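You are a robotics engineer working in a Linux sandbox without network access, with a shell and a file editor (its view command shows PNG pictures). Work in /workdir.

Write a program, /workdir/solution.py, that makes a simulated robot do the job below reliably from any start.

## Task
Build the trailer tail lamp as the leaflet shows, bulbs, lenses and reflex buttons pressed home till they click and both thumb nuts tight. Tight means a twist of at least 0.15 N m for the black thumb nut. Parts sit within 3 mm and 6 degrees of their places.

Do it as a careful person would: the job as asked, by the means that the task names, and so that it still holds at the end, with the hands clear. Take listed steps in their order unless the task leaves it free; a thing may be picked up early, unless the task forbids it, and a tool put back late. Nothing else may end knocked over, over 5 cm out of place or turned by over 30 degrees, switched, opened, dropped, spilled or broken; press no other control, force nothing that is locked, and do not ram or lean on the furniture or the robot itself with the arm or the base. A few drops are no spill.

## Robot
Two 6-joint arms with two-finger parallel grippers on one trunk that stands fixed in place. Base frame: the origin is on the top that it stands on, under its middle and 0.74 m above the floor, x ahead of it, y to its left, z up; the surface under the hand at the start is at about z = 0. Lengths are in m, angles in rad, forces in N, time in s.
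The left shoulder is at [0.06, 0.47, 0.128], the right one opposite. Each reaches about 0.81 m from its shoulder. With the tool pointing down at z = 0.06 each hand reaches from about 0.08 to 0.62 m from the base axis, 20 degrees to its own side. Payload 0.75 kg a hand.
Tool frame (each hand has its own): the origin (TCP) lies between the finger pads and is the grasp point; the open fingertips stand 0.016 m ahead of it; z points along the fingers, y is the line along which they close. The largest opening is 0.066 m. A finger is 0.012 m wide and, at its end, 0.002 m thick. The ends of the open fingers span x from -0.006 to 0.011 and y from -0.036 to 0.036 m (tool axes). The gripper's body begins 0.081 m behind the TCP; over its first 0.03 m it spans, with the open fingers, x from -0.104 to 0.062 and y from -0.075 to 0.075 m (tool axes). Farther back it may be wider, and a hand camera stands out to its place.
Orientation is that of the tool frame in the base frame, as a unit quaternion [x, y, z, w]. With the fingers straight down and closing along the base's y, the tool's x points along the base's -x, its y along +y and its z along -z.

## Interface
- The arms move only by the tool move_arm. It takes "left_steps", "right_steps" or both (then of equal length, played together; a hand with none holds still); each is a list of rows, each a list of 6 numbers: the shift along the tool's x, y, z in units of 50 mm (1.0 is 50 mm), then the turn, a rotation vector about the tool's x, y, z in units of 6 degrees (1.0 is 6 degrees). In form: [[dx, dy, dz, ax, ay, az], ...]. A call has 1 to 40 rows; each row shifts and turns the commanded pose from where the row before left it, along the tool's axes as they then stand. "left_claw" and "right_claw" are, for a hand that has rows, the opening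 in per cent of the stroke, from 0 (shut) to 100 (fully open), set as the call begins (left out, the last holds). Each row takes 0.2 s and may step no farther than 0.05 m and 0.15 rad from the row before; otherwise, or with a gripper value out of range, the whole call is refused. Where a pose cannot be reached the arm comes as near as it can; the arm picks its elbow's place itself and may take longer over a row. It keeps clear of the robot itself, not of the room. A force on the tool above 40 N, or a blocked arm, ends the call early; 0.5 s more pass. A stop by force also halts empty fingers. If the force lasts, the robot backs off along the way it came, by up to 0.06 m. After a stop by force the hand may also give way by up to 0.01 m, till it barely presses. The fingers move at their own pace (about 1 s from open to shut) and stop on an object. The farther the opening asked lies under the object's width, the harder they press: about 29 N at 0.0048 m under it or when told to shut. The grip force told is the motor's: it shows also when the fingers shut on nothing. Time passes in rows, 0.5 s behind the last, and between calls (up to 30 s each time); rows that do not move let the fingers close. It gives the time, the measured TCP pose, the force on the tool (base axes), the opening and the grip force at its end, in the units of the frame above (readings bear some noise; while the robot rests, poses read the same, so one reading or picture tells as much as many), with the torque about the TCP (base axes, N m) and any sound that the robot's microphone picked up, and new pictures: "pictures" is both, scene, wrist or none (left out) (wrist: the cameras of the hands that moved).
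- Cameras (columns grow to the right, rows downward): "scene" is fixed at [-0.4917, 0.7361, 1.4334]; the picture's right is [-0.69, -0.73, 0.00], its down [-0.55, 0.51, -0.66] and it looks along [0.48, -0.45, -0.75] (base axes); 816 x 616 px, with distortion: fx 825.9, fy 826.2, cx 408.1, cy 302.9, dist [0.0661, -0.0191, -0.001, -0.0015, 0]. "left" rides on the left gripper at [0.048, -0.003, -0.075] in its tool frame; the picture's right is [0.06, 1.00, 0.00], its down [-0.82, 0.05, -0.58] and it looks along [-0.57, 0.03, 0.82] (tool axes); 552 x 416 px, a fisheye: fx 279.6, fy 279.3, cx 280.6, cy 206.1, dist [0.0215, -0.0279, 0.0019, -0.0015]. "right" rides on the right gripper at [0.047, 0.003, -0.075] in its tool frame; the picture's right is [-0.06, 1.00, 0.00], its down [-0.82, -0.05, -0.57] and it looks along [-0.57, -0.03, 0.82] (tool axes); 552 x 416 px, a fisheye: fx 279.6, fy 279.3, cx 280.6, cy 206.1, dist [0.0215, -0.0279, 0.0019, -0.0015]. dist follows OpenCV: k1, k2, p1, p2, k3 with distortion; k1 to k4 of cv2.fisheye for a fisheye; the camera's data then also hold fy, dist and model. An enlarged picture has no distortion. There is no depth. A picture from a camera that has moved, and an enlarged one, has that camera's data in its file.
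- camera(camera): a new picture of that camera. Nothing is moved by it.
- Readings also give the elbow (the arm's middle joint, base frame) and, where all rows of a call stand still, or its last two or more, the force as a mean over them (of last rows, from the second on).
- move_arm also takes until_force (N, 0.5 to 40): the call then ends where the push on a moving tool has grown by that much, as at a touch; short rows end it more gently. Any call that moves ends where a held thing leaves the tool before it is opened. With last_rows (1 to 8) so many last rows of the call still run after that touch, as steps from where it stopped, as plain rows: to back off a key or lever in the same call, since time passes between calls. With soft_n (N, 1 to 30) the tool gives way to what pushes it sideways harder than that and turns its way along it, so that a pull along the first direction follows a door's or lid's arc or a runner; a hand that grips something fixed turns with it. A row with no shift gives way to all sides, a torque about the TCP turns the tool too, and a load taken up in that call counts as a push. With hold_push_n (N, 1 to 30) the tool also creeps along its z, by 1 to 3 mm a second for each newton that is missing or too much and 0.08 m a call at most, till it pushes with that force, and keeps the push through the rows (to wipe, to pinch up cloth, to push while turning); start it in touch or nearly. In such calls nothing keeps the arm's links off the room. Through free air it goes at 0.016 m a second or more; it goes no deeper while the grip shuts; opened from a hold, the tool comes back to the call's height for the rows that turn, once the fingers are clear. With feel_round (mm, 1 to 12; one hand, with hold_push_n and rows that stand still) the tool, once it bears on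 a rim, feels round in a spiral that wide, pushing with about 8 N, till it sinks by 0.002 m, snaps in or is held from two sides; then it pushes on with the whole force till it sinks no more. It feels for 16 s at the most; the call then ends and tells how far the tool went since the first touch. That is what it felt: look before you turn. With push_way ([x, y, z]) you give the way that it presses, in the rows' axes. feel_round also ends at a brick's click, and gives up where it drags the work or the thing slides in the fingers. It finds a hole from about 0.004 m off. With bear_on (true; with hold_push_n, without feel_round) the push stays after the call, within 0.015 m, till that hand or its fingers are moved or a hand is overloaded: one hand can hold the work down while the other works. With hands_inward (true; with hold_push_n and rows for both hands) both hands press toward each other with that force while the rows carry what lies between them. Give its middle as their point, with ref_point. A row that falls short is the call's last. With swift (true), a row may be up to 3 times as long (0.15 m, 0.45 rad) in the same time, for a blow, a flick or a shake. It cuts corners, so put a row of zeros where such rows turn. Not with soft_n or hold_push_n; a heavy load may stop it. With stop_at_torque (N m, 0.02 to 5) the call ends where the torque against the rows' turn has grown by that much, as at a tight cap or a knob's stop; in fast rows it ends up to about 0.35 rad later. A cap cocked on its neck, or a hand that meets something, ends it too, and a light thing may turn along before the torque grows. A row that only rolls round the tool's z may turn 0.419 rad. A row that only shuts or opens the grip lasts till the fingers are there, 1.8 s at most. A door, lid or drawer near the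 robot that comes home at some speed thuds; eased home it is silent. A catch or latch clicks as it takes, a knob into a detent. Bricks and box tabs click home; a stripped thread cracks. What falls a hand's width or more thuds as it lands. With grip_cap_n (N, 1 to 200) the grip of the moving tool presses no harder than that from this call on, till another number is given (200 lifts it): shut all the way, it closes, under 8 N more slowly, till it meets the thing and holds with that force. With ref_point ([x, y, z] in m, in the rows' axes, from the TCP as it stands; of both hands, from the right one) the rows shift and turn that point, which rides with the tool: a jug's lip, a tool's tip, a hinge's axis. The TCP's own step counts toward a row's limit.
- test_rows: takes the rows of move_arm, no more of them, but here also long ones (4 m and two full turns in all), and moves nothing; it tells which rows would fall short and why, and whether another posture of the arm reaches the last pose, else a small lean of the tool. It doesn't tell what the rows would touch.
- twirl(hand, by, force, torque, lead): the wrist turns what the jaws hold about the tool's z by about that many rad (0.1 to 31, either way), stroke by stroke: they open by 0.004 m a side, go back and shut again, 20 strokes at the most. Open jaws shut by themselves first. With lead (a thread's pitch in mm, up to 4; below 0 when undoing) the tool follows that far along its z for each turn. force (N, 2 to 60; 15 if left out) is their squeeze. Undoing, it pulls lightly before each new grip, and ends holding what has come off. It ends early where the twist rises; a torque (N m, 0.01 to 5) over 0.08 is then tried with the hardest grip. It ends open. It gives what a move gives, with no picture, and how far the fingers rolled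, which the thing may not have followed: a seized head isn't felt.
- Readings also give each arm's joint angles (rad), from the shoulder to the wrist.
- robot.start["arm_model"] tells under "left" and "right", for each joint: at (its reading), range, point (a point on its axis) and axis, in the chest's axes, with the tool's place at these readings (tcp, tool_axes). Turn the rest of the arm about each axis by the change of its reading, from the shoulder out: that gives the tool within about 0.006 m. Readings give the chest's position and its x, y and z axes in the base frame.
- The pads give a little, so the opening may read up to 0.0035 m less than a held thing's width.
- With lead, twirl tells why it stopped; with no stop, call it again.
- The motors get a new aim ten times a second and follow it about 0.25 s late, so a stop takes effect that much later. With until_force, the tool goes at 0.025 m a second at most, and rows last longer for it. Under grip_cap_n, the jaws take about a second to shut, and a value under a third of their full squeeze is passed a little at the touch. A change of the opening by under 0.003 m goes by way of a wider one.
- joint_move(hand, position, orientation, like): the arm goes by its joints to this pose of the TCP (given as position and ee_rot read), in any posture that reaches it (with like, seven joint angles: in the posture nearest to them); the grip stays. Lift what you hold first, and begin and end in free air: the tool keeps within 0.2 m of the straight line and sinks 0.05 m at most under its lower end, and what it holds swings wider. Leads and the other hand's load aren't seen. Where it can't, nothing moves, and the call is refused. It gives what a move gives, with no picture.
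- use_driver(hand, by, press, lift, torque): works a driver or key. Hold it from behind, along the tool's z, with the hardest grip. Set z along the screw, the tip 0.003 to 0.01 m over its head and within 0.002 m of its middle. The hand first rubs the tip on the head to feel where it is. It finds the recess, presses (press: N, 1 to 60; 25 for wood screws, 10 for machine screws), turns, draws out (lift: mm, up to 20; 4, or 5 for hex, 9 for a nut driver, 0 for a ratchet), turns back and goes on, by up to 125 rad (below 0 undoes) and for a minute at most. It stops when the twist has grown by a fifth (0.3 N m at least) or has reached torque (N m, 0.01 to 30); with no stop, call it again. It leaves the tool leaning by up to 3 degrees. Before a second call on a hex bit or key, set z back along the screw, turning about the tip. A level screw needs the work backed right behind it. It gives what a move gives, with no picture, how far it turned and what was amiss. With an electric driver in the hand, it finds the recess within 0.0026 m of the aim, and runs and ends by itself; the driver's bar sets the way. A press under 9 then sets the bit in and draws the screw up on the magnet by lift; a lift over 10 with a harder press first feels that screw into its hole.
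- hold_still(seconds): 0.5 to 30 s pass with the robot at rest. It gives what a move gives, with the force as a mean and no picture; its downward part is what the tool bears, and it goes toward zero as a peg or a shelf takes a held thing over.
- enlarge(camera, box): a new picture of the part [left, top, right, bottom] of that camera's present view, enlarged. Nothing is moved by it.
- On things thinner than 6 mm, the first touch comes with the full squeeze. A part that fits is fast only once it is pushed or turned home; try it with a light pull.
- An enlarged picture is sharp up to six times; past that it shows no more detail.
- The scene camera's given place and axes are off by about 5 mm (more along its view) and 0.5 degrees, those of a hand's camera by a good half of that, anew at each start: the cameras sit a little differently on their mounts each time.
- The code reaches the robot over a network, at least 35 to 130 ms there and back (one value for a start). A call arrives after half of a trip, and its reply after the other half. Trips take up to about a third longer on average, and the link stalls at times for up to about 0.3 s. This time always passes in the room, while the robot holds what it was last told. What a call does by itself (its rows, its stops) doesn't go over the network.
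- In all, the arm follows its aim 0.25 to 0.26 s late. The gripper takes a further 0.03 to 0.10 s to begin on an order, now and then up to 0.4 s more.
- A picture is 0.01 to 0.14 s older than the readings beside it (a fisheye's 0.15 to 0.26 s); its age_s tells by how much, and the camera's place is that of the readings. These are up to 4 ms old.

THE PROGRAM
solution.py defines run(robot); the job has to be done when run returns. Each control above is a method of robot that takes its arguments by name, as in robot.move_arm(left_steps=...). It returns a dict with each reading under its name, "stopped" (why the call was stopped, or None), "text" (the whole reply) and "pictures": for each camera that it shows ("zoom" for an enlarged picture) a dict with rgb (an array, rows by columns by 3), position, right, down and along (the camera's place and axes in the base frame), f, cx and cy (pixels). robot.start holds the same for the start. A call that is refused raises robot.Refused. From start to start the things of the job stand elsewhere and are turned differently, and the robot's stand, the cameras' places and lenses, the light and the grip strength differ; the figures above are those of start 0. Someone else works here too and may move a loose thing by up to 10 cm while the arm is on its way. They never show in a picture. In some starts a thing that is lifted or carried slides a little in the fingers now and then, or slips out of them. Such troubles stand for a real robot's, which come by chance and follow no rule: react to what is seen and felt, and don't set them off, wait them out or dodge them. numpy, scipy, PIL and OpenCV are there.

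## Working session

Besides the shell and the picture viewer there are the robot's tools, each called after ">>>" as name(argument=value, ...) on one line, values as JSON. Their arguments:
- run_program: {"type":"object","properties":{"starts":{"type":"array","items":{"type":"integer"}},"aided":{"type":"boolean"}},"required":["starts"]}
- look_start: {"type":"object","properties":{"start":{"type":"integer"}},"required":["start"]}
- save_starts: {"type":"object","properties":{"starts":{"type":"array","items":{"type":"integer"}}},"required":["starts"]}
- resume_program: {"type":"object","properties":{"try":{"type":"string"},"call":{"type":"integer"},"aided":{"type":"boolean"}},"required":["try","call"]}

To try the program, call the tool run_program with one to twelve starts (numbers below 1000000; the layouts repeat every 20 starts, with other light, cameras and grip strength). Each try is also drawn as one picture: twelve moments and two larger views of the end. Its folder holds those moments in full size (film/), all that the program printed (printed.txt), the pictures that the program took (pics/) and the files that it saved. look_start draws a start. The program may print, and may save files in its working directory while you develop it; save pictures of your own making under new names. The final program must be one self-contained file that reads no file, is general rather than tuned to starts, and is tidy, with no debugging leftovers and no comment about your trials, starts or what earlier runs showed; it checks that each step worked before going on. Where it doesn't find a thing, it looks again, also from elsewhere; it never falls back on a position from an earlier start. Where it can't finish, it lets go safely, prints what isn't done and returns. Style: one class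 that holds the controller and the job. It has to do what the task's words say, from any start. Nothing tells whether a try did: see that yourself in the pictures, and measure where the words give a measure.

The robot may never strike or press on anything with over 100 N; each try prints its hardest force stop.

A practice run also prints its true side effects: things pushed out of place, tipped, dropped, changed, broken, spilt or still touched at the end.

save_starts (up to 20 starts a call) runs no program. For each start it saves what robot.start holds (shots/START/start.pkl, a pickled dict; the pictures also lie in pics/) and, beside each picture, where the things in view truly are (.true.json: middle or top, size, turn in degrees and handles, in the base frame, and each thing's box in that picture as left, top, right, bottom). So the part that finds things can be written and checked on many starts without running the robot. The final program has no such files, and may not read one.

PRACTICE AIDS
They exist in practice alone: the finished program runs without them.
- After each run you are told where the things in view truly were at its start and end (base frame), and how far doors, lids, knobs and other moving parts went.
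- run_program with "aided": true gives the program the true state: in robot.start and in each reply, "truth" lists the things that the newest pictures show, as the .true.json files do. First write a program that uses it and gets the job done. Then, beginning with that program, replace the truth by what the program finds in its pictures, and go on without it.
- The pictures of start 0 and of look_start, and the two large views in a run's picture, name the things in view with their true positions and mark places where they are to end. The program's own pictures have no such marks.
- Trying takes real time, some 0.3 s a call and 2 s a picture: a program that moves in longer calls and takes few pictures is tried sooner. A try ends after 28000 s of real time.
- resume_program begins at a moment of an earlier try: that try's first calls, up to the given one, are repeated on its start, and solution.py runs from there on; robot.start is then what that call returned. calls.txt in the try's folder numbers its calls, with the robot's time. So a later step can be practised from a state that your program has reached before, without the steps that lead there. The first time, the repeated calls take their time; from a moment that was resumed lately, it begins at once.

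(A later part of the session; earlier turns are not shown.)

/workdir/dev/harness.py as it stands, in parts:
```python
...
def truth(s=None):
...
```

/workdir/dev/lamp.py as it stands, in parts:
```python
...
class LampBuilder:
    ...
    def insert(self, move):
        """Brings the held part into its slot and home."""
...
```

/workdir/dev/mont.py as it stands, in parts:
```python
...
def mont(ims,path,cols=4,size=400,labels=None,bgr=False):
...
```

```bash
cd /workdir; cat dev/z.py | head -30; ls runs/040_start90/pics | grep png | awk '{printf "%s ", $0}' | head -c 6000; echo; cat dev/tracer.py; cat dev/ld.py dev/rp.py
```

```text
import sys; sys.path.insert(0,'/workdir/dev')
from harness import *; from mont import mont
R=Replay(sys.argv[1]); ims=[]; lab=[]; a=int(sys.argv[2]) if len(sys.argv)>2 else 0; z=int(sys.argv[3]) if len(sys.argv)>3 else 9999
try:
  while 1:
    n,k,r=R.next()
    if isinstance(r,str) or not a<=len(R.calls)<=z: continue
    for p in r['pictures'].values(): ims.append(p['rgb']); lab.append(len(R.calls))
    if 'click' in r['text'] or 'sound' in r['text']: print(len(R.calls),[l for l in r['text'].split('\n') if 'click' in l or 'sound' in l], [k for k in r if 'left' not in k and 'right' not in k])
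except Done: pass
mont(ims[:30],'/workdir/pics/m.png',5 if len(ims)<=15 else 6,330 if len(ims)<=15 else 280,lab)
000_left.png 000_right.png 000_scene.png 008_left.png 012_left.png 013_zoom.png 016_left.png 020_left.png 023_left.png 027_left.png 031_left.png 034_left.png 038_left.png 041_left.png 045_left.png 048_left.png 052_left.png 058_right.png 062_right.png 065_right.png 066_zoom.png 071_right.png 074_right.png 078_right.png 082_right.png 085_right.png 089_right.png 092_right.png 096_right.png 099_right.png 1002_zoom.png 1007_zoom.png 1010_zoom.png 1016_zoom.png 1024_zoom.png 1036_zoom.png 1039_zoom.png 103_right.png 1044_zoom.png 1052_right.png 1053_zoom.png 1065_zoom.png 1070_zoom.png 1074_zoom.png 1079_zoom.png 107_zoom.png 1087_left.png 1088_zoom.png 1100_zoom.png 1105_left.png 110_zoom.png 1114_zoom.png 1117_zoom.png 1124_zoom.png 1132_right.png 1133_zoom.png 1146_zoom.png 114_zoom.png 1151_zoom.png 1154_zoom.png 1159_zoom.png 1167_zoom.png 1179_zoom.png 117_zoom.png 1182_zoom.png 1187_zoom.png 1195_right.png 1196_zoom.png 1208_zoom.png 1214_zoom.png 1217_zoom.png 121_zoom.png 1222_zoom.png 1230_right.png 1231_zoom.png 1244_zoom.png 1249_zoom.png 124_zoom.png 1252_zoom.png 1257_zoom.png 1265_right.png 1266_zoom.png 1279_zoom.png 1284_zoom.png 1287_zoom.png 1293_zoom.png 1301_right.png 1302_zoom.png 130_zoom.png 1316_zoom.png 1321_right.png 1324_right.png 1329_right.png 1337_right.png 1338_right.png 133_zoom.png 1353_right.png 1358_zoom.png 1361_zoom.png 1364_right.png 1367_right.png 1370_right.png 1373_right.png 1376_right.png 137_left.png 1380_right.png 1383_zoom.png 1386_zoom.png 1389_zoom.png 1392_zoom.png 1395_zoom.png 1398_zoom.png 1401_zoom.png 1404_zoom.png 140_left.png 144_left.png 147_left.png 150_left.png 154_left.png 157_left.png 160_left.png 163_left.png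 167_left.png 170_left.png 173_left.png 179_right.png 182_right.png 186_right.png 189_right.png 192_right.png 196_right.png 199_right.png 202_right.png 205_right.png 208_right.png 212_right.png 215_right.png 219_zoom.png 222_zoom.png 225_zoom.png 228_zoom.png 234_left.png 237_left.png 240_left.png 244_left.png 247_left.png 250_left.png 253_left.png 256_left.png 260_left.png 263_left.png 266_left.png 269_left.png 274_right.png 278_right.png 281_right.png 284_right.png 287_right.png 290_right.png 294_right.png 297_right.png 300_right.png 303_right.png 306_right.png 309_right.png 315_zoom.png 318_zoom.png 321_zoom.png 324_zoom.png 328_zoom.png 331_zoom.png 334_zoom.png 337_zoom.png 342_zoom.png 346_zoom.png 349_zoom.png 352_zoom.png 355_zoom.png 358_zoom.png 361_zoom.png 365_zoom.png 368_zoom.png 371_zoom.png 376_left.png 379_left.png 383_left.png 386_left.png 389_left.png 392_left.png 395_left.png 398_left.png 401_left.png 404_left.png 407_left.png 411_left.png 416_right.png 419_right.png 422_right.png 425_right.png 428_right.png 432_right.png 435_right.png 438_right.png 441_right.png 444_right.png 447_right.png 450_right.png 456_zoom.png 459_zoom.png 462_zoom.png 465_zoom.png 468_zoom.png 471_zoom.png 474_zoom.png 478_zoom.png 483_zoom.png 486_zoom.png 489_zoom.png 492_zoom.png 495_zoom.png 498_zoom.png 502_zoom.png 505_zoom.png 510_zoom.png 513_zoom.png 518_zoom.png 526_left.png 527_zoom.png 540_zoom.png 545_zoom.png 548_zoom.png 555_zoom.png 564_right.png 565_zoom.png 577_zoom.png 582_zoom.png 585_zoom.png 590_zoom.png 593_left.png 596_left.png 600_left.png 603_left.png 606_left.png 609_left.png 612_zoom.png 615_zoom.png 618_left.png 621_left.png 624_left.png 627_left.png 630_left.png 634_left.png 637_left.png 640_left.png 643_left.png 646_left.png 649_left.png 652_left.png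 657_right.png 660_right.png 663_right.png 666_right.png 669_right.png 673_right.png 676_right.png 679_right.png 682_right.png 685_right.png 688_right.png 691_right.png 694_zoom.png 697_zoom.png 700_zoom.png 704_zoom.png 707_zoom.png 710_zoom.png 715_left.png 718_left.png 721_left.png 724_left.png 727_left.png 730_left.png 733_left.png 736_left.png 739_left.png 742_left.png 746_left.png 749_left.png 754_right.png 757_right.png 760_right.png 763_right.png 766_right.png 769_right.png 772_right.png 775_right.png 778_right.png 781_right.png 784_right.png 787_right.png 793_zoom.png 796_zoom.png 799_zoom.png 802_zoom.png 805_zoom.png 808_zoom.png 811_zoom.png 814_zoom.png 819_zoom.png 822_zoom.png 825_zoom.png 828_zoom.png 832_zoom.png 835_zoom.png 838_zoom.png 841_zoom.png 844_zoom.png 847_zoom.png 850_zoom.png 853_zoom.png 856_zoom.png 859_zoom.png 864_left.png 867_left.png 870_left.png 873_left.png 877_left.png 880_left.png 883_left.png 886_left.png 889_left.png 892_left.png 895_left.png 898_left.png 903_right.png 906_right.png 909_right.png 912_right.png 915_right.png 918_right.png 921_right.png 924_right.png 927_right.png 930_right.png 934_right.png 937_right.png 942_zoom.png 945_zoom.png 948_zoom.png 951_zoom.png 954_zoom.png 957_zoom.png 960_zoom.png 964_zoom.png 969_zoom.png 972_zoom.png 975_zoom.png 978_zoom.png 981_zoom.png 984_zoom.png 987_zoom.png 990_zoom.png 993_zoom.png 996_zoom.png 999_zoom.png 
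"dev wrapper: prints what the builder does, and saves checkpoints"
import sys,time,pickle,os
import numpy as np
from types import SimpleNamespace as Record
from harness import *
def fmt(v): return '['+' '.join('%.1f'%x for x in v)+']'
LOG=[None]; DROP=[0,None,set(),False]; ROW=[0]
def traced(cls):
    class T(cls):
        def n(s): return s.n0+len(s.robot.calls)
        def say(s,*a): print(s.n(),*a,file=LOG[0],flush=True)
        def nm(s,t): return '%s/%s'%(t.kind,t.colour)
        def where(s,t): return fmt(s.middle_of(t)*1000)+' t%.0f'%np.degrees(np.arccos(np.clip(t.pose[2,2],-1,1)))
        def checkpoint(s):
            d={k:v for k,v in s.__dict__.items() if k not in('robot','shapes','get_bearings','checkpoint','open_slots')}
            for a in s.arms: a.lens=Record(arm=a,focus=a.lens.focus,middle=a.lens.middle,dist=a.lens.dist,rgb=np.zeros(a.lens.rgb.shape[:2]+(0,)))
            pickle.dump((s.robot.start['arm_model'],d),open('ck%d.pkl'%s.n(),'wb'))
        def advance(s):
            s.checkpoint(); s.say('== advance',s.open_slots()[0],'t=%.0f'%s.reply['time_s'],'real %.0f'%(time.time()-s.t0)); return super().advance()
        def call(s,c,**k):
            r=super().call(c,**k)
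            if r.get('heard'): s.say('  HEARD',r['heard'])
            if r.get('stopped'): s.say('  STOPPED',r['stopped'][:150])
            if c=='move_arm' and 'out of reach' in r['text']: s.say('  SHORT',[l for l in r['text'].split('\n') if 'out of reach' in l][0][:200])
            return r
        def take_stock(s,views,*a):
            n=list(s.things); super().take_stock(views,*a)
            s.say('stock',len(views),'views;',', '.join('%s %s %.2f'%(s.nm(t),s.where(t),t.score) for t in s.things if not any(t is u for u in n)),'; missing',s.missing(),'TRUTH '+s.truths(s.dropped) if getattr(s,'dropped',None) else '')
        def identify(s,*a):
            s.last=super().identify(*a); return s.last
        def inspect(s,arm,p,*a):
            r=super().inspect(arm,p,*a); t=s.last; s.say('  inspect',arm.name,fmt(p*1000),'->',s.nm(t),s.where(t),'%.2f'%t.score,'' if r else 'REJECTED'); return r
        def plan(s,t,slot):
            m=super().plan(t,slot)
            if m is None: s.say('  NO PLAN',s.nm(t),slot); return m
            f=lambda T:'lean %.0f roll %.0f str %.3f'%(np.degrees(np.arccos(-T[2,2])),np.degrees(s.bearing(T,s.shoulder(m.arm))[1]),s.stretch(m.arm,T))
            s.say('  plan',s.nm(t),slot[1],m.arm.name,'%.1f'%m.cost,f(m.pick),'->','SEAT' if m.slot else 'spot '+fmt(m.end[:3,3]*1000)+' t%.0f'%np.degrees(np.arccos(m.end[2,2])),f(m.put)); return m
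        def pick(s,m):
            p=s.middle_of(m.thing); s.picking=(m.thing,p)
            super().pick(m); s.say('  picked, opening',s.opening(m.arm))
            key=(m.thing.kind,len(s.open_slots()))
            if DROP[0] and key not in DROP[2]:
                DROP[2].add(key); DROP[3]=DROP[1].random()<DROP[0]*(2 if m.thing.kind=='bezel' else 1)
        def play(s,arm,aims,*a,**k):
            if DROP[3] and arm.held and len(aims)>6:
                DROP[3]=False; n=DROP[1].integers(3,len(aims)-1)
                super().play(arm,aims[:n]); super().play(arm,aims[n:n+2],0.066); super().play(arm,[arm.aim]*5,0.0); arm.synced=False
                s.say('  DROPPED',s.nm(arm.held),fmt(s.tool_at(arm)[:3,3]*1000)); s.dropped=arm.held.kind; return False
            return super().play(arm,aims,*a,**k)
        def truths(s,kind):
            L=s.reply.get('truth') or []; L=L['things'] if isinstance(L,dict) else L
            H=np.array([t['centre'] for t in truth() if 'housing' in t['name']][0])*[1,1,0]
            return ' '.join('%s%s t%d'%(t['name'][:3],fmt((t['centre']-H)*1000),t['tilt']) for t in L if kind in t['name'])
        def lower(s,arm,tool,heights,*a,**k):
            if getattr(s,'picking',None) and heights[0]<0.03:
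                t,p=s.picking; s.picking=None; s.say('  last look',fmt((s.middle_of(t)-p)*1000),'%.2f'%t.score)
            s.stages=[]; s.goal=tool
            try: r=super().lower(arm,tool,heights,*a,**k)
            finally: st,s.stages=s.stages,None
            s.say('  lower',' '.join(st)); return r
        def press(s,arm,tool,depths):
            s.stages=[]; s.goal=tool
            r=super().press(arm,tool,depths); st,s.stages=s.stages,None
            if st: s.say('  press',' '.join(st),s.clicks)
            return r
        def glide(s,arm,tool,*a,**k):
            r=super().glide(arm,tool,*a,**k)
            if getattr(s,'stages',None) is not None:
                d=s.difference(s.tool_at(arm),s.goal)*1000; s.stages.append('%.0f:(%.1f %.1f %.1f F%.0f)'%((tool[2,3]-s.goal[2,3])*1000,*d[:3],s.reply[arm.name+'_wrist_force'][2]))
            return r
        def fit(s,*a):
            r=super().fit(*a); s.fits=getattr(s,'fits',[])[-5:]+[r]; return r
        def check_grip(s,arm):
            g=arm.grip; super().check_grip(arm); h=np.array([0,0,STEPS[arm.held.kind].hold])
            s.say('  grip',fmt(s.apply(g,h)*1000),'moved',fmt((s.apply(arm.grip,h)-s.apply(g,h))*1000),fmt(np.degrees(s.difference(arm.grip,g)[3:])),' '.join('%.2f'%f.edges for f in s.fits[-4:]))
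        def sight_lamp(s,arm,tool):
            n=s.n(); super().sight_lamp(arm,tool); d=s.difference(s.housing.pose,np.eye(4)); s.say('  lamp',fmt(d[:3]*1000),'yaw %.2f'%np.degrees(d[5]),'%.2f'%s.housing.score,'from',fmt((s.tool_at(arm)-tool)[:2,3]*1000),'calls',s.n()-n)
        def stroke(s,arm,nut,tool,*a,**k):
            n=s.n(); r=super().stroke(arm,nut,tool,*a,**k)
            s.say('  stroke',a,k.get('squeeze',''),'T %.2f'%r,fmt((s.tool_at(arm)-tool)[:3,3]*1000),s.n()-n,s.tr('nut')); return r
        def tr(s,name):
            L=s.reply.get('truth') or []; L=L['things'] if isinstance(L,dict) else L
            return ' '.join('%.0f/%.0f'%(t['yaw'],t['foot_top_z'][0]*1000) for t in L if name in t['name'] and t['centre'][2]>0.04)
        def check_seat(s,arm,t):
            r=super().check_seat(arm,t)
            s.say('  seat',s.nm(t),r,' | '.join('%.2f %s t%.0f'%(f.edges,fmt((f.pose-t.pose)[:3,3]*1000),np.degrees(np.arccos(min(1,f.pose[2,2])))) for f in s.fits[-3:])); return r
        def attempt(s,action):
            def f():
                try: action()
                except Exception as e: s.say('  TROUBLE',repr(e)); s.stages=None; raise
            ok=super().attempt(f)
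            if action.__name__=='advance': ROW[0]=0 if ok else ROW[0]+1
            if ROW[0]>4: s.say('GIVEN UP'); s.advance=lambda:None
            return ok
    global STEPS
    STEPS=cls.run.__globals__['STEPS']
    return T
def start(cls,robot,resume=None):
    T=traced(cls); LOG[0]=open('trace.txt','w')
    if resume is None:
        b=T(Rec(robot)); b.n0=0
    else:
        run,n=resume; model,d=pickle.load(open(f'/workdir/runs/{run}/ck{n}.pkl','rb'))
        b=T(Record(start=pickle.load(open(f'/workdir/runs/{run}/start.pkl','rb')))); st=b.robot.start
        b.__dict__.update(d); [a.__dict__.setdefault('mishaps',[]) for a in b.arms]; b.detours=list(cls.run.__globals__['DETOURS']); b.settled=False; [setattr(a.lens,'arm',a) for a in b.arms]; b.robot=Rec(robot); b.robot.start=st; b.n0=n; b.get_bearings=lambda:None
        b.checkpoint=lambda:None if b.n()==n else T.checkpoint(b)
    n=int(os.getcwd().split('start')[-1].split('_')[0])
    if n>=1000 and resume is None: DROP[:2]=0.4,np.random.default_rng(n)
    pickle.dump(b.robot.start,open('start.pkl','wb'))
    b.t0=time.time(); return b
"loads a checkpoint offline"
import sys; sys.path.insert(0,'/workdir/dev')
from harness import *
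from lamp import *
def load(run,n,cls=LampBuilder):
    model,d=pickle.load(open(f'/workdir/runs/{run}/ck{n}.pkl','rb'))
    b=cls(Record(start=pickle.load(open(f'/workdir/runs/{run}/start.pkl','rb'))))
    b.__dict__.update(d); [(setattr(a.lens,'arm',a),a.__dict__.setdefault('mishaps',[])) for a in b.arms]
    return b
"replays a run offline from a checkpoint with the run's own program"
import sys; sys.path.insert(0,'/workdir/dev')
from harness import *
import importlib.util,tracer
from types import SimpleNamespace as Record
def replay(run,n,stop,patch=None):
    spec=importlib.util.spec_from_file_location('sol',f'/workdir/runs/{run}/solution.py'); m=importlib.util.module_from_spec(spec); spec.loader.exec_module(m)
    T=tracer.traced(m.LampBuilder); tracer.LOG[0]=sys.stdout
    if patch: T=patch(T)
    R=Replay(f'/workdir/runs/{run}',stop); b=T(R); b.n0=0; b.t0=time.time(); b.checkpoint=lambda:None
    if n:
        model,d=pickle.load(open(f'/workdir/runs/{run}/ck{n}.pkl','rb')); b.__dict__.update(d); [setattr(a.lens,'arm',a) for a in b.arms]
        while len(R.calls)<n: pickle.load(R.f); R.calls.append('x')
        b.get_bearings=lambda:None
    try: b.run()
    except Done: pass
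    return b
```

```bash
cd /workdir/dev; python3 -c "
from harness import *
for t in truth(90): print(t['name'], (t['c']*1000).round(), t.get('turn'), t['centre'])
"
```

```text
silver reflector bowl [-139.  346.   19.] None [0.261, 0.261, 0.019]
silver reflector bowl [149. 369.  16.] None [0.549, 0.284, 0.016]
silver reflector bowl [-151.  198.   19.] None [0.249, 0.113, 0.019]
lamp bezel [-125.    0.   23.] None [0.275, -0.085, 0.023]
orange bulb [-50. 262.  28.] None [0.35, 0.177, 0.028]
amber lens [ -25. -352.   31.] None [0.375, -0.437, 0.031]
red bulb [ -6. 165.  28.] None [0.394, 0.08, 0.028]
red lens [  89. -415.   27.] None [0.489, -0.5, 0.027]
white bulb [-83. 378.  28.] None [0.317, 0.293, 0.028]
frosted white lens [  16. -191.   31.] None [0.416, -0.276, 0.031]
black thumb nut [ 152. -262.    9.] None [0.552, -0.347, 0.009]
red reflex button [129. 203.  19.] None [0.529, 0.118, 0.019]
black thumb nut [112. -55.  17.] None [0.512, -0.14, 0.017]
red reflex button [ 23. 382.  19.] None [0.423, 0.297, 0.019]
tail lamp housing [ 0.  0. 32.] None [0.4, -0.085, 0.032]
tail lamp job board [-25.   0.  11.] None [0.375, -0.085, 0.011]
```

```bash
cd /workdir/dev; cat mont.py; cat > pm.py <<'E'
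import sys,glob,os,cv2
sys.path.insert(0,'/workdir/dev')
from mont import mont
run,a,z=sys.argv[1],int(sys.argv[2]),int(sys.argv[3]); pat=sys.argv[4] if len(sys.argv)>4 else ''
fs=sorted((int(os.path.basename(f).split('_')[0]),f) for f in glob.glob(f'/workdir/runs/{run}/pics/*{pat}.png'))
fs=[(n,f) for n,f in fs if a<=n<=z][:30]
ims=[cv2.imread(f)[:,:,::-1].copy() for n,f in fs]
mont(ims,'/workdir/pics/m.png',4 if len(ims)<=12 else 6,420 if len(ims)<=12 else 280,[n for n,f in fs])
E
python3 pm.py 040_start90 100 372 zoom
```

```text
import cv2, numpy as np
def mont(ims,path,cols=4,size=400,labels=None,bgr=False):
    t=[]
    for i,im in enumerate(ims):
        im=np.ascontiguousarray(im if bgr else im[:,:,::-1]); s=size/im.shape[1]
        im=cv2.resize(im,None,fx=s,fy=s,interpolation=cv2.INTER_AREA if s<1 else cv2.INTER_CUBIC)
        if labels: cv2.putText(im,str(labels[i]),(4,16),0,0.5,(0,255,255),1,cv2.LINE_AA)
        t.append(im)
    H=max(i.shape[0] for i in t)
    t=[np.pad(i,((0,H-i.shape[0]),(0,size-i.shape[1]),(0,0))) for i in t]
    while len(t)%cols: t.append(np.zeros_like(t[0]))
    cv2.imwrite(path,np.vstack([np.hstack(t[i:i+cols]) for i in range(0,len(t),cols)]))
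```

View /workdir/pics/m.png

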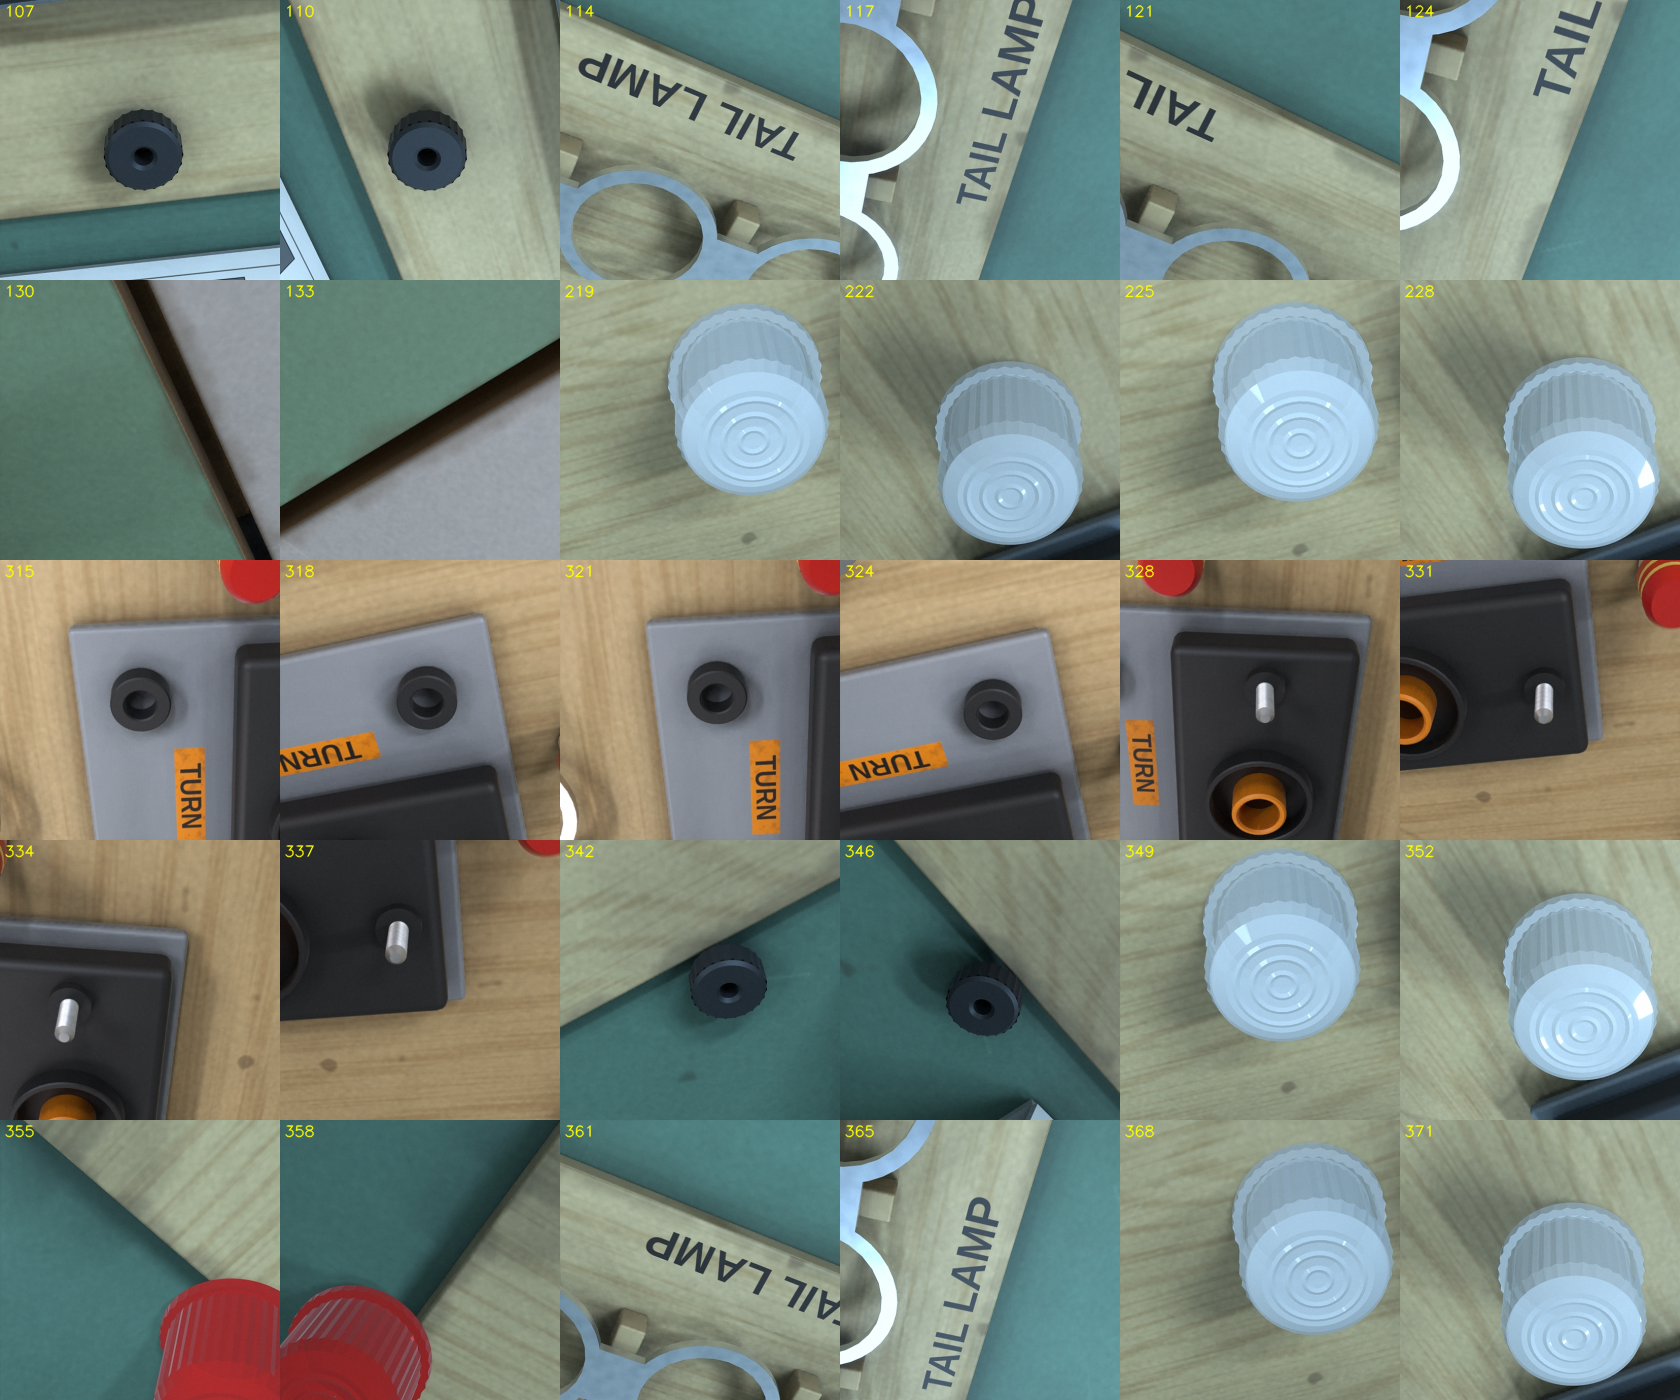

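```bash
cd /workdir; cat src/40_eyes.py
```

```text
    # ------------------------------------------------------------------ pictures

    def told_camera(self, picture):
        axes = np.array([picture["right"], picture["down"], picture["along"]]).T
        return self.pose(Rotation.from_matrix(axes).as_matrix(), picture["position"])

    @staticmethod
    def project(view, points, camera=None):
        """The pixels at which a view shows points of the work frame."""
        camera = view.camera if camera is None else camera
        x, y, z = np.moveaxis((np.asarray(points) - camera[:3, 3]) @ camera[:3, :3], -1, 0)
        if view.dist is None:
            scale = 1.0 / np.maximum(z, 1e-4)
        else:
            radius = np.hypot(x, y) + 1e-12
            angle = np.minimum(np.arctan2(radius, z), 1.4)
            scale = angle * np.polyval(np.r_[view.dist[::-1], 1.0], angle ** 2) / radius
        return np.stack([x * scale, y * scale], -1) * view.focus + view.middle

    def rays(self, view, pixels):
        """The directions, in the camera's frame, in which these pixels look."""
        flat = (np.asarray(pixels) - view.middle) / view.focus
        if view.dist is None:
            return self.unit(np.concatenate([flat, np.ones_like(flat[..., :1])], -1))
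        angles = np.linspace(0.0, 1.4, 200)
        radii = angles * np.polyval(np.r_[view.dist[::-1], 1.0], angles ** 2)
        angle = np.interp(np.linalg.norm(flat, axis=-1), radii, angles)[..., None]
        return np.concatenate([self.unit(flat) * np.sin(angle), np.cos(angle)], -1)

    @staticmethod
    def sample(image, pixels):
        """An image's values at these pixels."""
        shape = pixels.shape[:-1]
        flat = np.clip(pixels, -9.0, 2000.0).astype(np.float32).reshape(shape[0], -1, 2)
        return cv2.remap(image, flat, None, cv2.INTER_LINEAR).reshape(shape + image.shape[2:])

    def view_of(self, arm, picture):
        """A picture together with its lens, its camera's true pose and its masks."""
        view = Record(
            arm=arm, rgb=picture["rgb"], focus=np.array([picture["f"], picture.get("fy", picture["f"])]),
            middle=np.array([picture["cx"], picture["cy"]]), opening=self.opening(arm),
            dist=np.array(picture["dist"]) if picture.get("model") == "fisheye" else None)
        q = self.invert(arm, self.told_camera(picture) @ np.linalg.inv(arm.mount), arm.q)
        view.q = arm.q if q is None else q
        view.camera = self.tool_at(arm, view.q) @ self.mount_of(arm)
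        self.mask_fingers(view)
        self.develop(view)
        return view

    def look(self, arm, at=None, radius=0.035):
        """A new picture: the whole view, or enlarged round a point of the work frame."""
        self.settle()
        if at is None:
            view = self.view_of(arm, self.call("camera", camera=arm.name)["pictures"][arm.name])
            arm.lens = view
            return view
        camera = self.tool_at(arm) @ self.mount_of(arm)
        size = np.array(arm.lens.rgb.shape[1::-1])
        half = np.clip(arm.lens.focus[0] * radius / np.linalg.norm(at - camera[:3, 3]), 40.0, 170.0)
        middle = np.clip(self.project(arm.lens, at, camera), half, size - half)
        box = [int(value) for value in np.r_[middle - half, middle + half]]
        return self.view_of(arm, self.call("enlarge", camera=arm.name, box=box)["pictures"]["zoom"])

    def look_at(self, arm, thing, radius):
        return self.look(arm) if thing.kind == "bezel" else self.look(arm, self.middle_of(thing), radius)

    def finger_edges(self, opening, side):
        """One finger's outline in the tool frame: inner edge, tip, outer edge."""
        corners = np.array([(-24.1, 6.3, -50.0), (-1.7, 0.0, 16.0), (8.5, 0.0, 16.0),
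                            (8.5, 1.6, 16.0), (15.8, 17.5, -20.0)]) / 1000.0
        return (corners + (0.0, opening / 2, 0.0)) * (1, side, 1)

    def mask_fingers(self, view):
        """Adds the masks of what the lens shows well, and of what the fingers leave free of that."""
        height, width = view.rgb.shape[:2]
        grid = np.stack(np.meshgrid(np.arange(0.5, width, 2), np.arange(0.5, height, 2)), -1)
        mount, rays = self.mount_of(view.arm), self.rays(view, grid)
        inside = rays[..., 2] > (0.56 if view.dist is not None else 0.0)
        rays, free = rays @ mount[:3, :3].T, inside.copy()
        for side in (1, -1):
            corners = self.finger_edges(view.opening, side) - mount[:3, 3]
            beyond = [side * rays @ self.unit(np.cross(corners[i + 1], corners[i])) < 0.012 for i in (0, 1, 3)]
            free &= ~(beyond[0] & ((beyond[1] & beyond[2]) | (rays[..., 0] < -0.64 * rays[..., 2])))
        free &= rays[..., 2] > 0.25
        view.free, view.inside = (cv2.resize(mask.astype(np.float32), (width, height)) for mask in (free, inside))

    def develop(self, view):
        """Adds the picture with its colours evened by those of the board or the mat."""
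        pixels = view.rgb[::2, ::2][view.free[::2, ::2] > 0.5].astype(np.float32) + 1.0
        red, green, blue = pixels.T
        wood = (red > green * 1.04) & (red < green * 1.35) & (blue < green * 0.9) & (blue > green * 0.55)
        mat = (green > red * 1.15) & (green > blue * 1.04) & (green > 40)

        def usual(ground):
            return np.median(ground[ground[:, 1] >= np.percentile(ground[:, 1], 40)], axis=0)
        if wood.sum() > max(0.15 * mat.sum(), 0.02 * len(pixels)):
            view.arm.gain = COLOURS["wood"] / usual(pixels[wood])
            if mat.mean() > 0.2 and view.dist is not None:
                self.mat_colours.append(view.arm.gain * usual(pixels[mat]))
        elif mat.mean() > 0.02:
            view.arm.gain = np.median(self.mat_colours, axis=0) / usual(pixels[mat])
        view.image = cv2.GaussianBlur((view.rgb * view.arm.gain).astype(np.float32), (0, 0), 0.7)

    def blank_out(self, view, things):
        """Takes what these things cover out of the view's free part."""
        covered = np.zeros(view.free.shape, np.uint8)
        for cloud in (cloud for thing in things for cloud in self.solids(thing)):
            cloud = cloud + 0.002 * self.unit(cloud - cloud.mean(axis=0))
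            if ((cloud - view.camera[:3, 3]) @ view.camera[:3, 2]).min() > 0.01:
                cv2.fillConvexPoly(covered, cv2.convexHull(np.round(self.project(view, cloud)).astype(np.int32)), 1)
        view.free = view.free * (1 - covered)

    # ------------------------------------------------------------------ fitting outlines

    def profiles(self, view, points, tangents, reach):
        """Pixels on lines across an outline, the lines' directions and the steps along them."""
        pixels = self.project(view, points)
        along = self.unit(self.project(view, points + 1e-4 * tangents) - pixels)
        across = along[:, ::-1] * (-1, 1)
        step = max(0.5, reach / 14)
        offsets = np.arange(-int(reach / step) - 4, int(reach / step) + 5) * step
        lines = pixels[:, None] + offsets[:, None] * across[:, None]
        strips = [self.sample(view.image, lines + k * along[:, None]) for k in (-1.0, 0.0, 1.0)]
        colours, span = sum(strips) / 3, max(1, round(1 / step))
        slopes = np.zeros_like(colours)
        slopes[:, span:-span] = colours[:, 2 * span:] - colours[:, :-2 * span]
        return Record(pixels=pixels, across=across, offsets=offsets, step=step, lines=lines,
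                      colours=colours, slopes=slopes, askew=(strips[2] - strips[0]) * span * step)

    @staticmethod
    def response(profiles, contrasts):
        """The strength of the colour steps along each line: of the expected ones, or of any."""
        if contrasts is None:
            across, along = (np.linalg.norm(slopes / np.sqrt(profiles.colours / 160 + 0.1), axis=2)
                             for slopes in (profiles.slopes, profiles.askew))
            return np.maximum(across - 1.5 * along, 0.0)
        along = np.maximum(np.einsum("ndc,nc->nd", profiles.slopes, contrasts), 0.0)
        return along ** 2 / (np.linalg.norm(profiles.slopes, axis=2) + 1e-6)

    @staticmethod
    def peaks(profiles, response, valid):
        """The offsets and strengths of the three strongest edges on each line."""
        tops = np.zeros_like(response)
        tops[:, 1:-1] = response[:, 1:-1] * ((response[:, 1:-1] >= response[:, :-2]) & valid[:, :-2]
                                             & (response[:, 1:-1] > response[:, 2:]) & valid[:, 2:])
        tops[:, :3] = tops[:, -3:] = 0.0
        rows = np.arange(len(tops))[:, None]
        best = np.clip(np.argsort(-tops, axis=1)[:, :3], 1, tops.shape[1] - 2)
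        a, b, c = response[rows, best - 1], response[rows, best], response[rows, best + 1]
        fine = np.clip(0.5 * (a - c) / np.minimum(a - 2 * b + c, -1e-6), -0.5, 0.5)
        return profiles.offsets[best] + profiles.step * fine, tops[rows, best]

    @staticmethod
    def match(offsets, strengths, expected, width):
        """Each line's likely edge near the expected offset, and the belief in it."""
        weights = (np.minimum(strengths / 8.0, 6.0) ** 2 * (strengths > 4.0)
                   * np.exp(-0.5 * ((offsets - expected[:, None]) / width) ** 2))
        total = weights.sum(axis=1)
        return (weights * offsets).sum(axis=1) / (total + 1e-12), total / (total + 0.5)

    def pixel_slopes(self, view, points, profiles, pivot):
        """How far each point moves across its outline as the points shift, and turn about a pivot."""
        shifts = np.stack([((self.project(view, points + 1e-5 * e) - profiles.pixels) * profiles.across).sum(1)
                           for e in np.eye(3)], 1) / 1e-5
        return np.hstack([shifts, np.cross(points - pivot, shifts)])

    def track(self, view, outline, reaches, doubt, mask):
        """Moves the view's camera till a known outline lies on the picture's edges."""
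        first, prior = view.camera, np.linalg.inv(doubt)
        for reach in reaches:
            points, tangents, contrasts = outline(view.camera[:3, 3])
            profiles = self.profiles(view, points, tangents, reach)
            valid = self.sample(mask, profiles.lines) > 0.99
            seen = valid[:, valid.shape[1] // 2]
            offsets, strengths = self.peaks(profiles, self.response(profiles, contrasts), valid)
            slopes = -self.pixel_slopes(view, points, profiles, view.camera[:3, 3])
            step, moved = np.zeros(6), self.difference(view.camera, first)
            for width in reach * np.array([0.6, 0.4, 0.3, 0.2]):
                edges, beliefs = self.match(offsets, strengths, slopes @ step, width)
                weights = beliefs * seen / (2 * width) ** 2
                information = slopes.T @ (weights[:, None] * slopes)
                step = np.linalg.solve(information + prior, slopes.T @ (weights * edges) - prior @ moved)
            view.camera = self.nudged(view.camera, step)
        count = (beliefs * seen).sum()
        return Record(share=count / max(seen.sum(), 1), count=count, information=information)

    def add_sighting(self, arm, q, camera, information, floor):
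        """Recalibrates with a measured camera pose, trusted no further than a floor of (shift, turn)."""
        floor = np.repeat(floor, 3)
        values, vectors = np.linalg.eigh(np.outer(floor, floor) * information / 4)
        root = np.sqrt(np.abs(values) / (1 + np.abs(values)))[:, None] * vectors.T / floor
        arm.sightings.append(Record(q=q, camera=camera, root=root, slope=None))
        self.calibrate(arm)

    def contrast(self, left, right):
        return self.unit(np.subtract(COLOURS[right], COLOURS[left]))

    def housing_outline(self, eye, board=False):
        """The edges of the housing that show from a place, with their colour steps."""
        pieces = []

        def add(points, tangents, inner, outer):
            pieces.append(np.hstack(np.broadcast_arrays(points, tangents, self.contrast(inner, outer))))

        def box(x0, x1, y0, y1, z, inner, outer, spacing, rounding=0.0, sides=range(4)):
            corners = np.array([(x0, y0, z), (x1, y0, z), (x1, y1, z), (x0, y1, z)])
            for side in sides:
                a, b = corners[side], corners[(side + 1) % 4]
                along = self.unit(b - a)
                out = np.array([along[1], -along[0], 0.0])
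                points = np.linspace(a, b, int(np.linalg.norm(b - a) / spacing) + 2)[1:-1]
                if rounding:
                    if (eye - a) @ out > 0:
                        continue
                    points = points - rounding * (out + UP)
                    points += rounding * self.unit(np.cross(along, eye - points))
                add(points, along, inner, outer)

        def ring(middle, radius, inner, outer, far):
            angles = np.arange(24) * np.pi / 12
            out = np.c_[np.cos(angles), np.sin(angles), np.zeros(24)]
            out = out[far * out @ (eye - middle) < -0.002]
            add(middle + radius * out, np.cross(UP, out), inner, outer)

        filled = {thing.slot for thing in self.things}
        for colour, (x, y) in SOCKETS.items():
            box(-0.0297, -0.0181, y - 0.0221, y + 0.0221, APRON[3], colour, "grey", 0.0025)
            if ("bowl", colour) not in filled:
                ring(np.array([x, y, 0.0477]), 0.0103, colour, "black", 1)
                ring(np.array([x, y, 0.0477]), 0.0075, "hole", colour, -1)
        for side, (x, y) in SEATS.items():
            if ("button", side) not in filled:
                ring(np.array([x, y, 0.024]), 0.0101, "black", "grey", 1)
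        box(-0.0642, 0.062, -0.1419, 0.1419, APRON[3], "grey", "wood", 0.007, 0.0051, [3])
        box(-0.0642, -0.019, -0.1419, 0.1419, APRON[3], "grey", "wood", 0.004, 0.0051, [0, 2])
        box(-0.0089, 0.0572, -0.1361, 0.1361, 0.0326, "black", "wood", 0.007, 0.0032, [1])
        box(-0.0089, 0.0572, -0.1361, 0.1361, 0.0326, "black", "grey", 0.007, 0.0032, [3])
        if board:
            box(BOARD[0], BOARD[1], -BOARD[2], BOARD[2], BOARD[3], "wood", "mat", 0.011, 0.001)
        return np.split(np.vstack(pieces), 3, axis=1)

    def bezel_outline(self, eye):
        """The edges of the bezel's upper face; each is given with the way out of the metal."""
        pieces = []

        def arc(y, radius, outward, keep):
            out = self.circle(1.0, 0.0, 2 * int(4 + 700 * radius))
            points = radius * out + (0.0, y, 0.004)
            pieces.append(np.hstack([points, outward * out])[keep(points)])

        for y in (-0.072, 0.0, 0.072):
            arc(y, 0.030, 1, lambda points: np.abs(points[:, 0]) > 0.014)
            arc(y, 0.0248, -1, lambda points: points[:, 2] > 0)
        for side in (1, -1):
            arc(0.12 * side, 0.0125, 1, lambda points: np.abs(points[:, 1]) > 0.12)
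            arc(0.12 * side, 0.0036, -1, lambda points: points[:, 2] > 0)
            for y in (0.031, 0.036, 0.041, 0.103, 0.109, 0.115):
                pieces.append([(0.0125 * x, y * side, 0.004, x, 0.0, 0.0) for x in (1, -1)])
        points, out = np.split(np.vstack(pieces), 2, axis=1)
        wall = ((self.unit(eye - points) * out).sum(axis=1) > 0.15) & (np.abs(points[:, 1]) < 0.11)
        return np.vstack([points, points[wall] - 0.004 * UP]), np.cross(UP, np.vstack([out, out[wall]])), None

    def leaflet_outline(self, eye):
        """The lower edge of the leaflet and the lower ends of its sides."""
        corners = np.array([(z * LEAFLET[2], side * LEAFLET[1], z)
                            for side, z in ((-1, 0.15), (-1, 0.0), (1, 0.0), (1, 0.15))])
        pieces = [np.hstack(np.broadcast_arrays(np.linspace(a, b, count)[1:-1], self.unit(a - b),
                                                self.contrast("white", "mat")))
                  for a, b, count in zip(corners, corners[1:], (30, 50, 30))]
        return np.split(np.vstack(pieces), 3, axis=1)

    def sight_housing(self, view):
        """Measures the view's camera against housing and board, and recalibrates the arm with it."""
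        arm, first = view.arm, view.camera
        doubt = self.doubt(arm, view.q)
        widest = 3.0 * view.focus[0] * (np.sqrt(np.diag(doubt)[:3].max()) / first[2, 3]
                                        + np.sqrt(np.diag(doubt)[3:].max()))
        finest = 2.5 if view.dist is not None else 4.0
        reaches = [reach for reach in (30, 30, 20, 12, 8, 5) if finest < reach < 1.5 * widest] + [finest] * 2
        fit = self.track(view, lambda eye: self.housing_outline(eye, True), reaches, 4 * doubt, view.free)
        good = fit.share > 0.7 and fit.count > 40
        if good:
            self.add_sighting(arm, view.q, view.camera, fit.information, (0.0003, 0.001))
        view.camera = self.tool_at(arm, view.q) @ self.mount_of(arm)
        return good

    def sight_fingers(self, view):
        """Measures how the camera sits on the hand, from a picture of the fully open fingers."""
        def outline(eye):
            pieces = []
            for side in (1, -1):
                corners = self.finger_edges(0.066, side)
                for i, count in ((0, 30), (1, 14), (3, 30)):
                    points = np.linspace(corners[i], corners[i + 1], count + 2)[1:-1]
                    along = self.unit(corners[i + 1] - corners[i])
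                    pieces.append(np.hstack(np.broadcast_arrays(points, along, -side * self.unit(np.ones(3)))))
            return np.split(np.vstack(pieces), 3, axis=1)

        arm, camera = view.arm, view.camera
        view.camera = self.mount_of(arm)
        doubt = np.diag([0.004 ** 2] * 3 + [0.003 ** 2] * 3)
        fit = self.track(view, outline, (50, 40, 30, 20, 12, 8, 5, 3, 3), doubt, view.inside)
        measured, view.camera = view.camera, camera
        if fit.share > 0.85:
            self.add_sighting(arm, None, measured, fit.information, (0.0001, 0.002))
        return fit.share > 0.85

    def from_above(self, view, image, xs, ys, z):
        """An image of the view, drawn as seen from above on a level; rows go with x, columns with y."""
        pixels = self.project(view, np.stack(np.broadcast_arrays(xs[:, None], ys, z), -1))
        return self.sample(image, pixels), self.sample(view.free, pixels)

    def spot_housing(self, view):
        """The housing's likely pose in the frame that the view's camera is given in."""
        cell, best = 0.005, (0.0, None)
        xs, ys = (middle + np.arange(-0.55, 0.6, cell) for middle in view.camera[:2, 3])
        colours, free = self.from_above(view, view.image, xs, ys, 0.02)
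        red, green, blue = np.moveaxis(colours + 8.0, -1, 0)
        warm = np.clip(((red - blue) / green - 0.17) / 0.12, -1, 1)
        cold = (warm < 0) * (green < 1.15 * red + 10)
        features = (np.dstack([warm, cold * np.clip((green - 95) / 25, -1, 1)]) * free[..., None]).astype(np.float32)
        grid = np.stack(np.meshgrid(*[np.arange(-36, 37) * cell] * 2, indexing="ij"), -1)
        for yaw in np.radians(np.arange(-180, 180, 6)):
            x, y = np.moveaxis(grid @ self.turn(yaw * UP)[:2, :2], -1, 0)
            inner = (np.abs(x) < APRON[1]) & (np.abs(y) < APRON[2])
            outer = (np.abs(x) < APRON[1] + 0.03) & (np.abs(y) < APRON[2] + 0.03)
            template = np.dstack([outer - 2.0 * inner, inner * np.sign(BLOCK[0] - x)]).astype(np.float32)
            scores = cv2.matchTemplate(features, template, cv2.TM_CCORR) / np.abs(template).sum()
            _, score, _, (column, row) = cv2.minMaxLoc(scores)
            if score > best[0]:
                best = score, self.pose(self.turn(yaw * UP), (xs[row + 36], ys[column + 36], 0.0))
        return best
```

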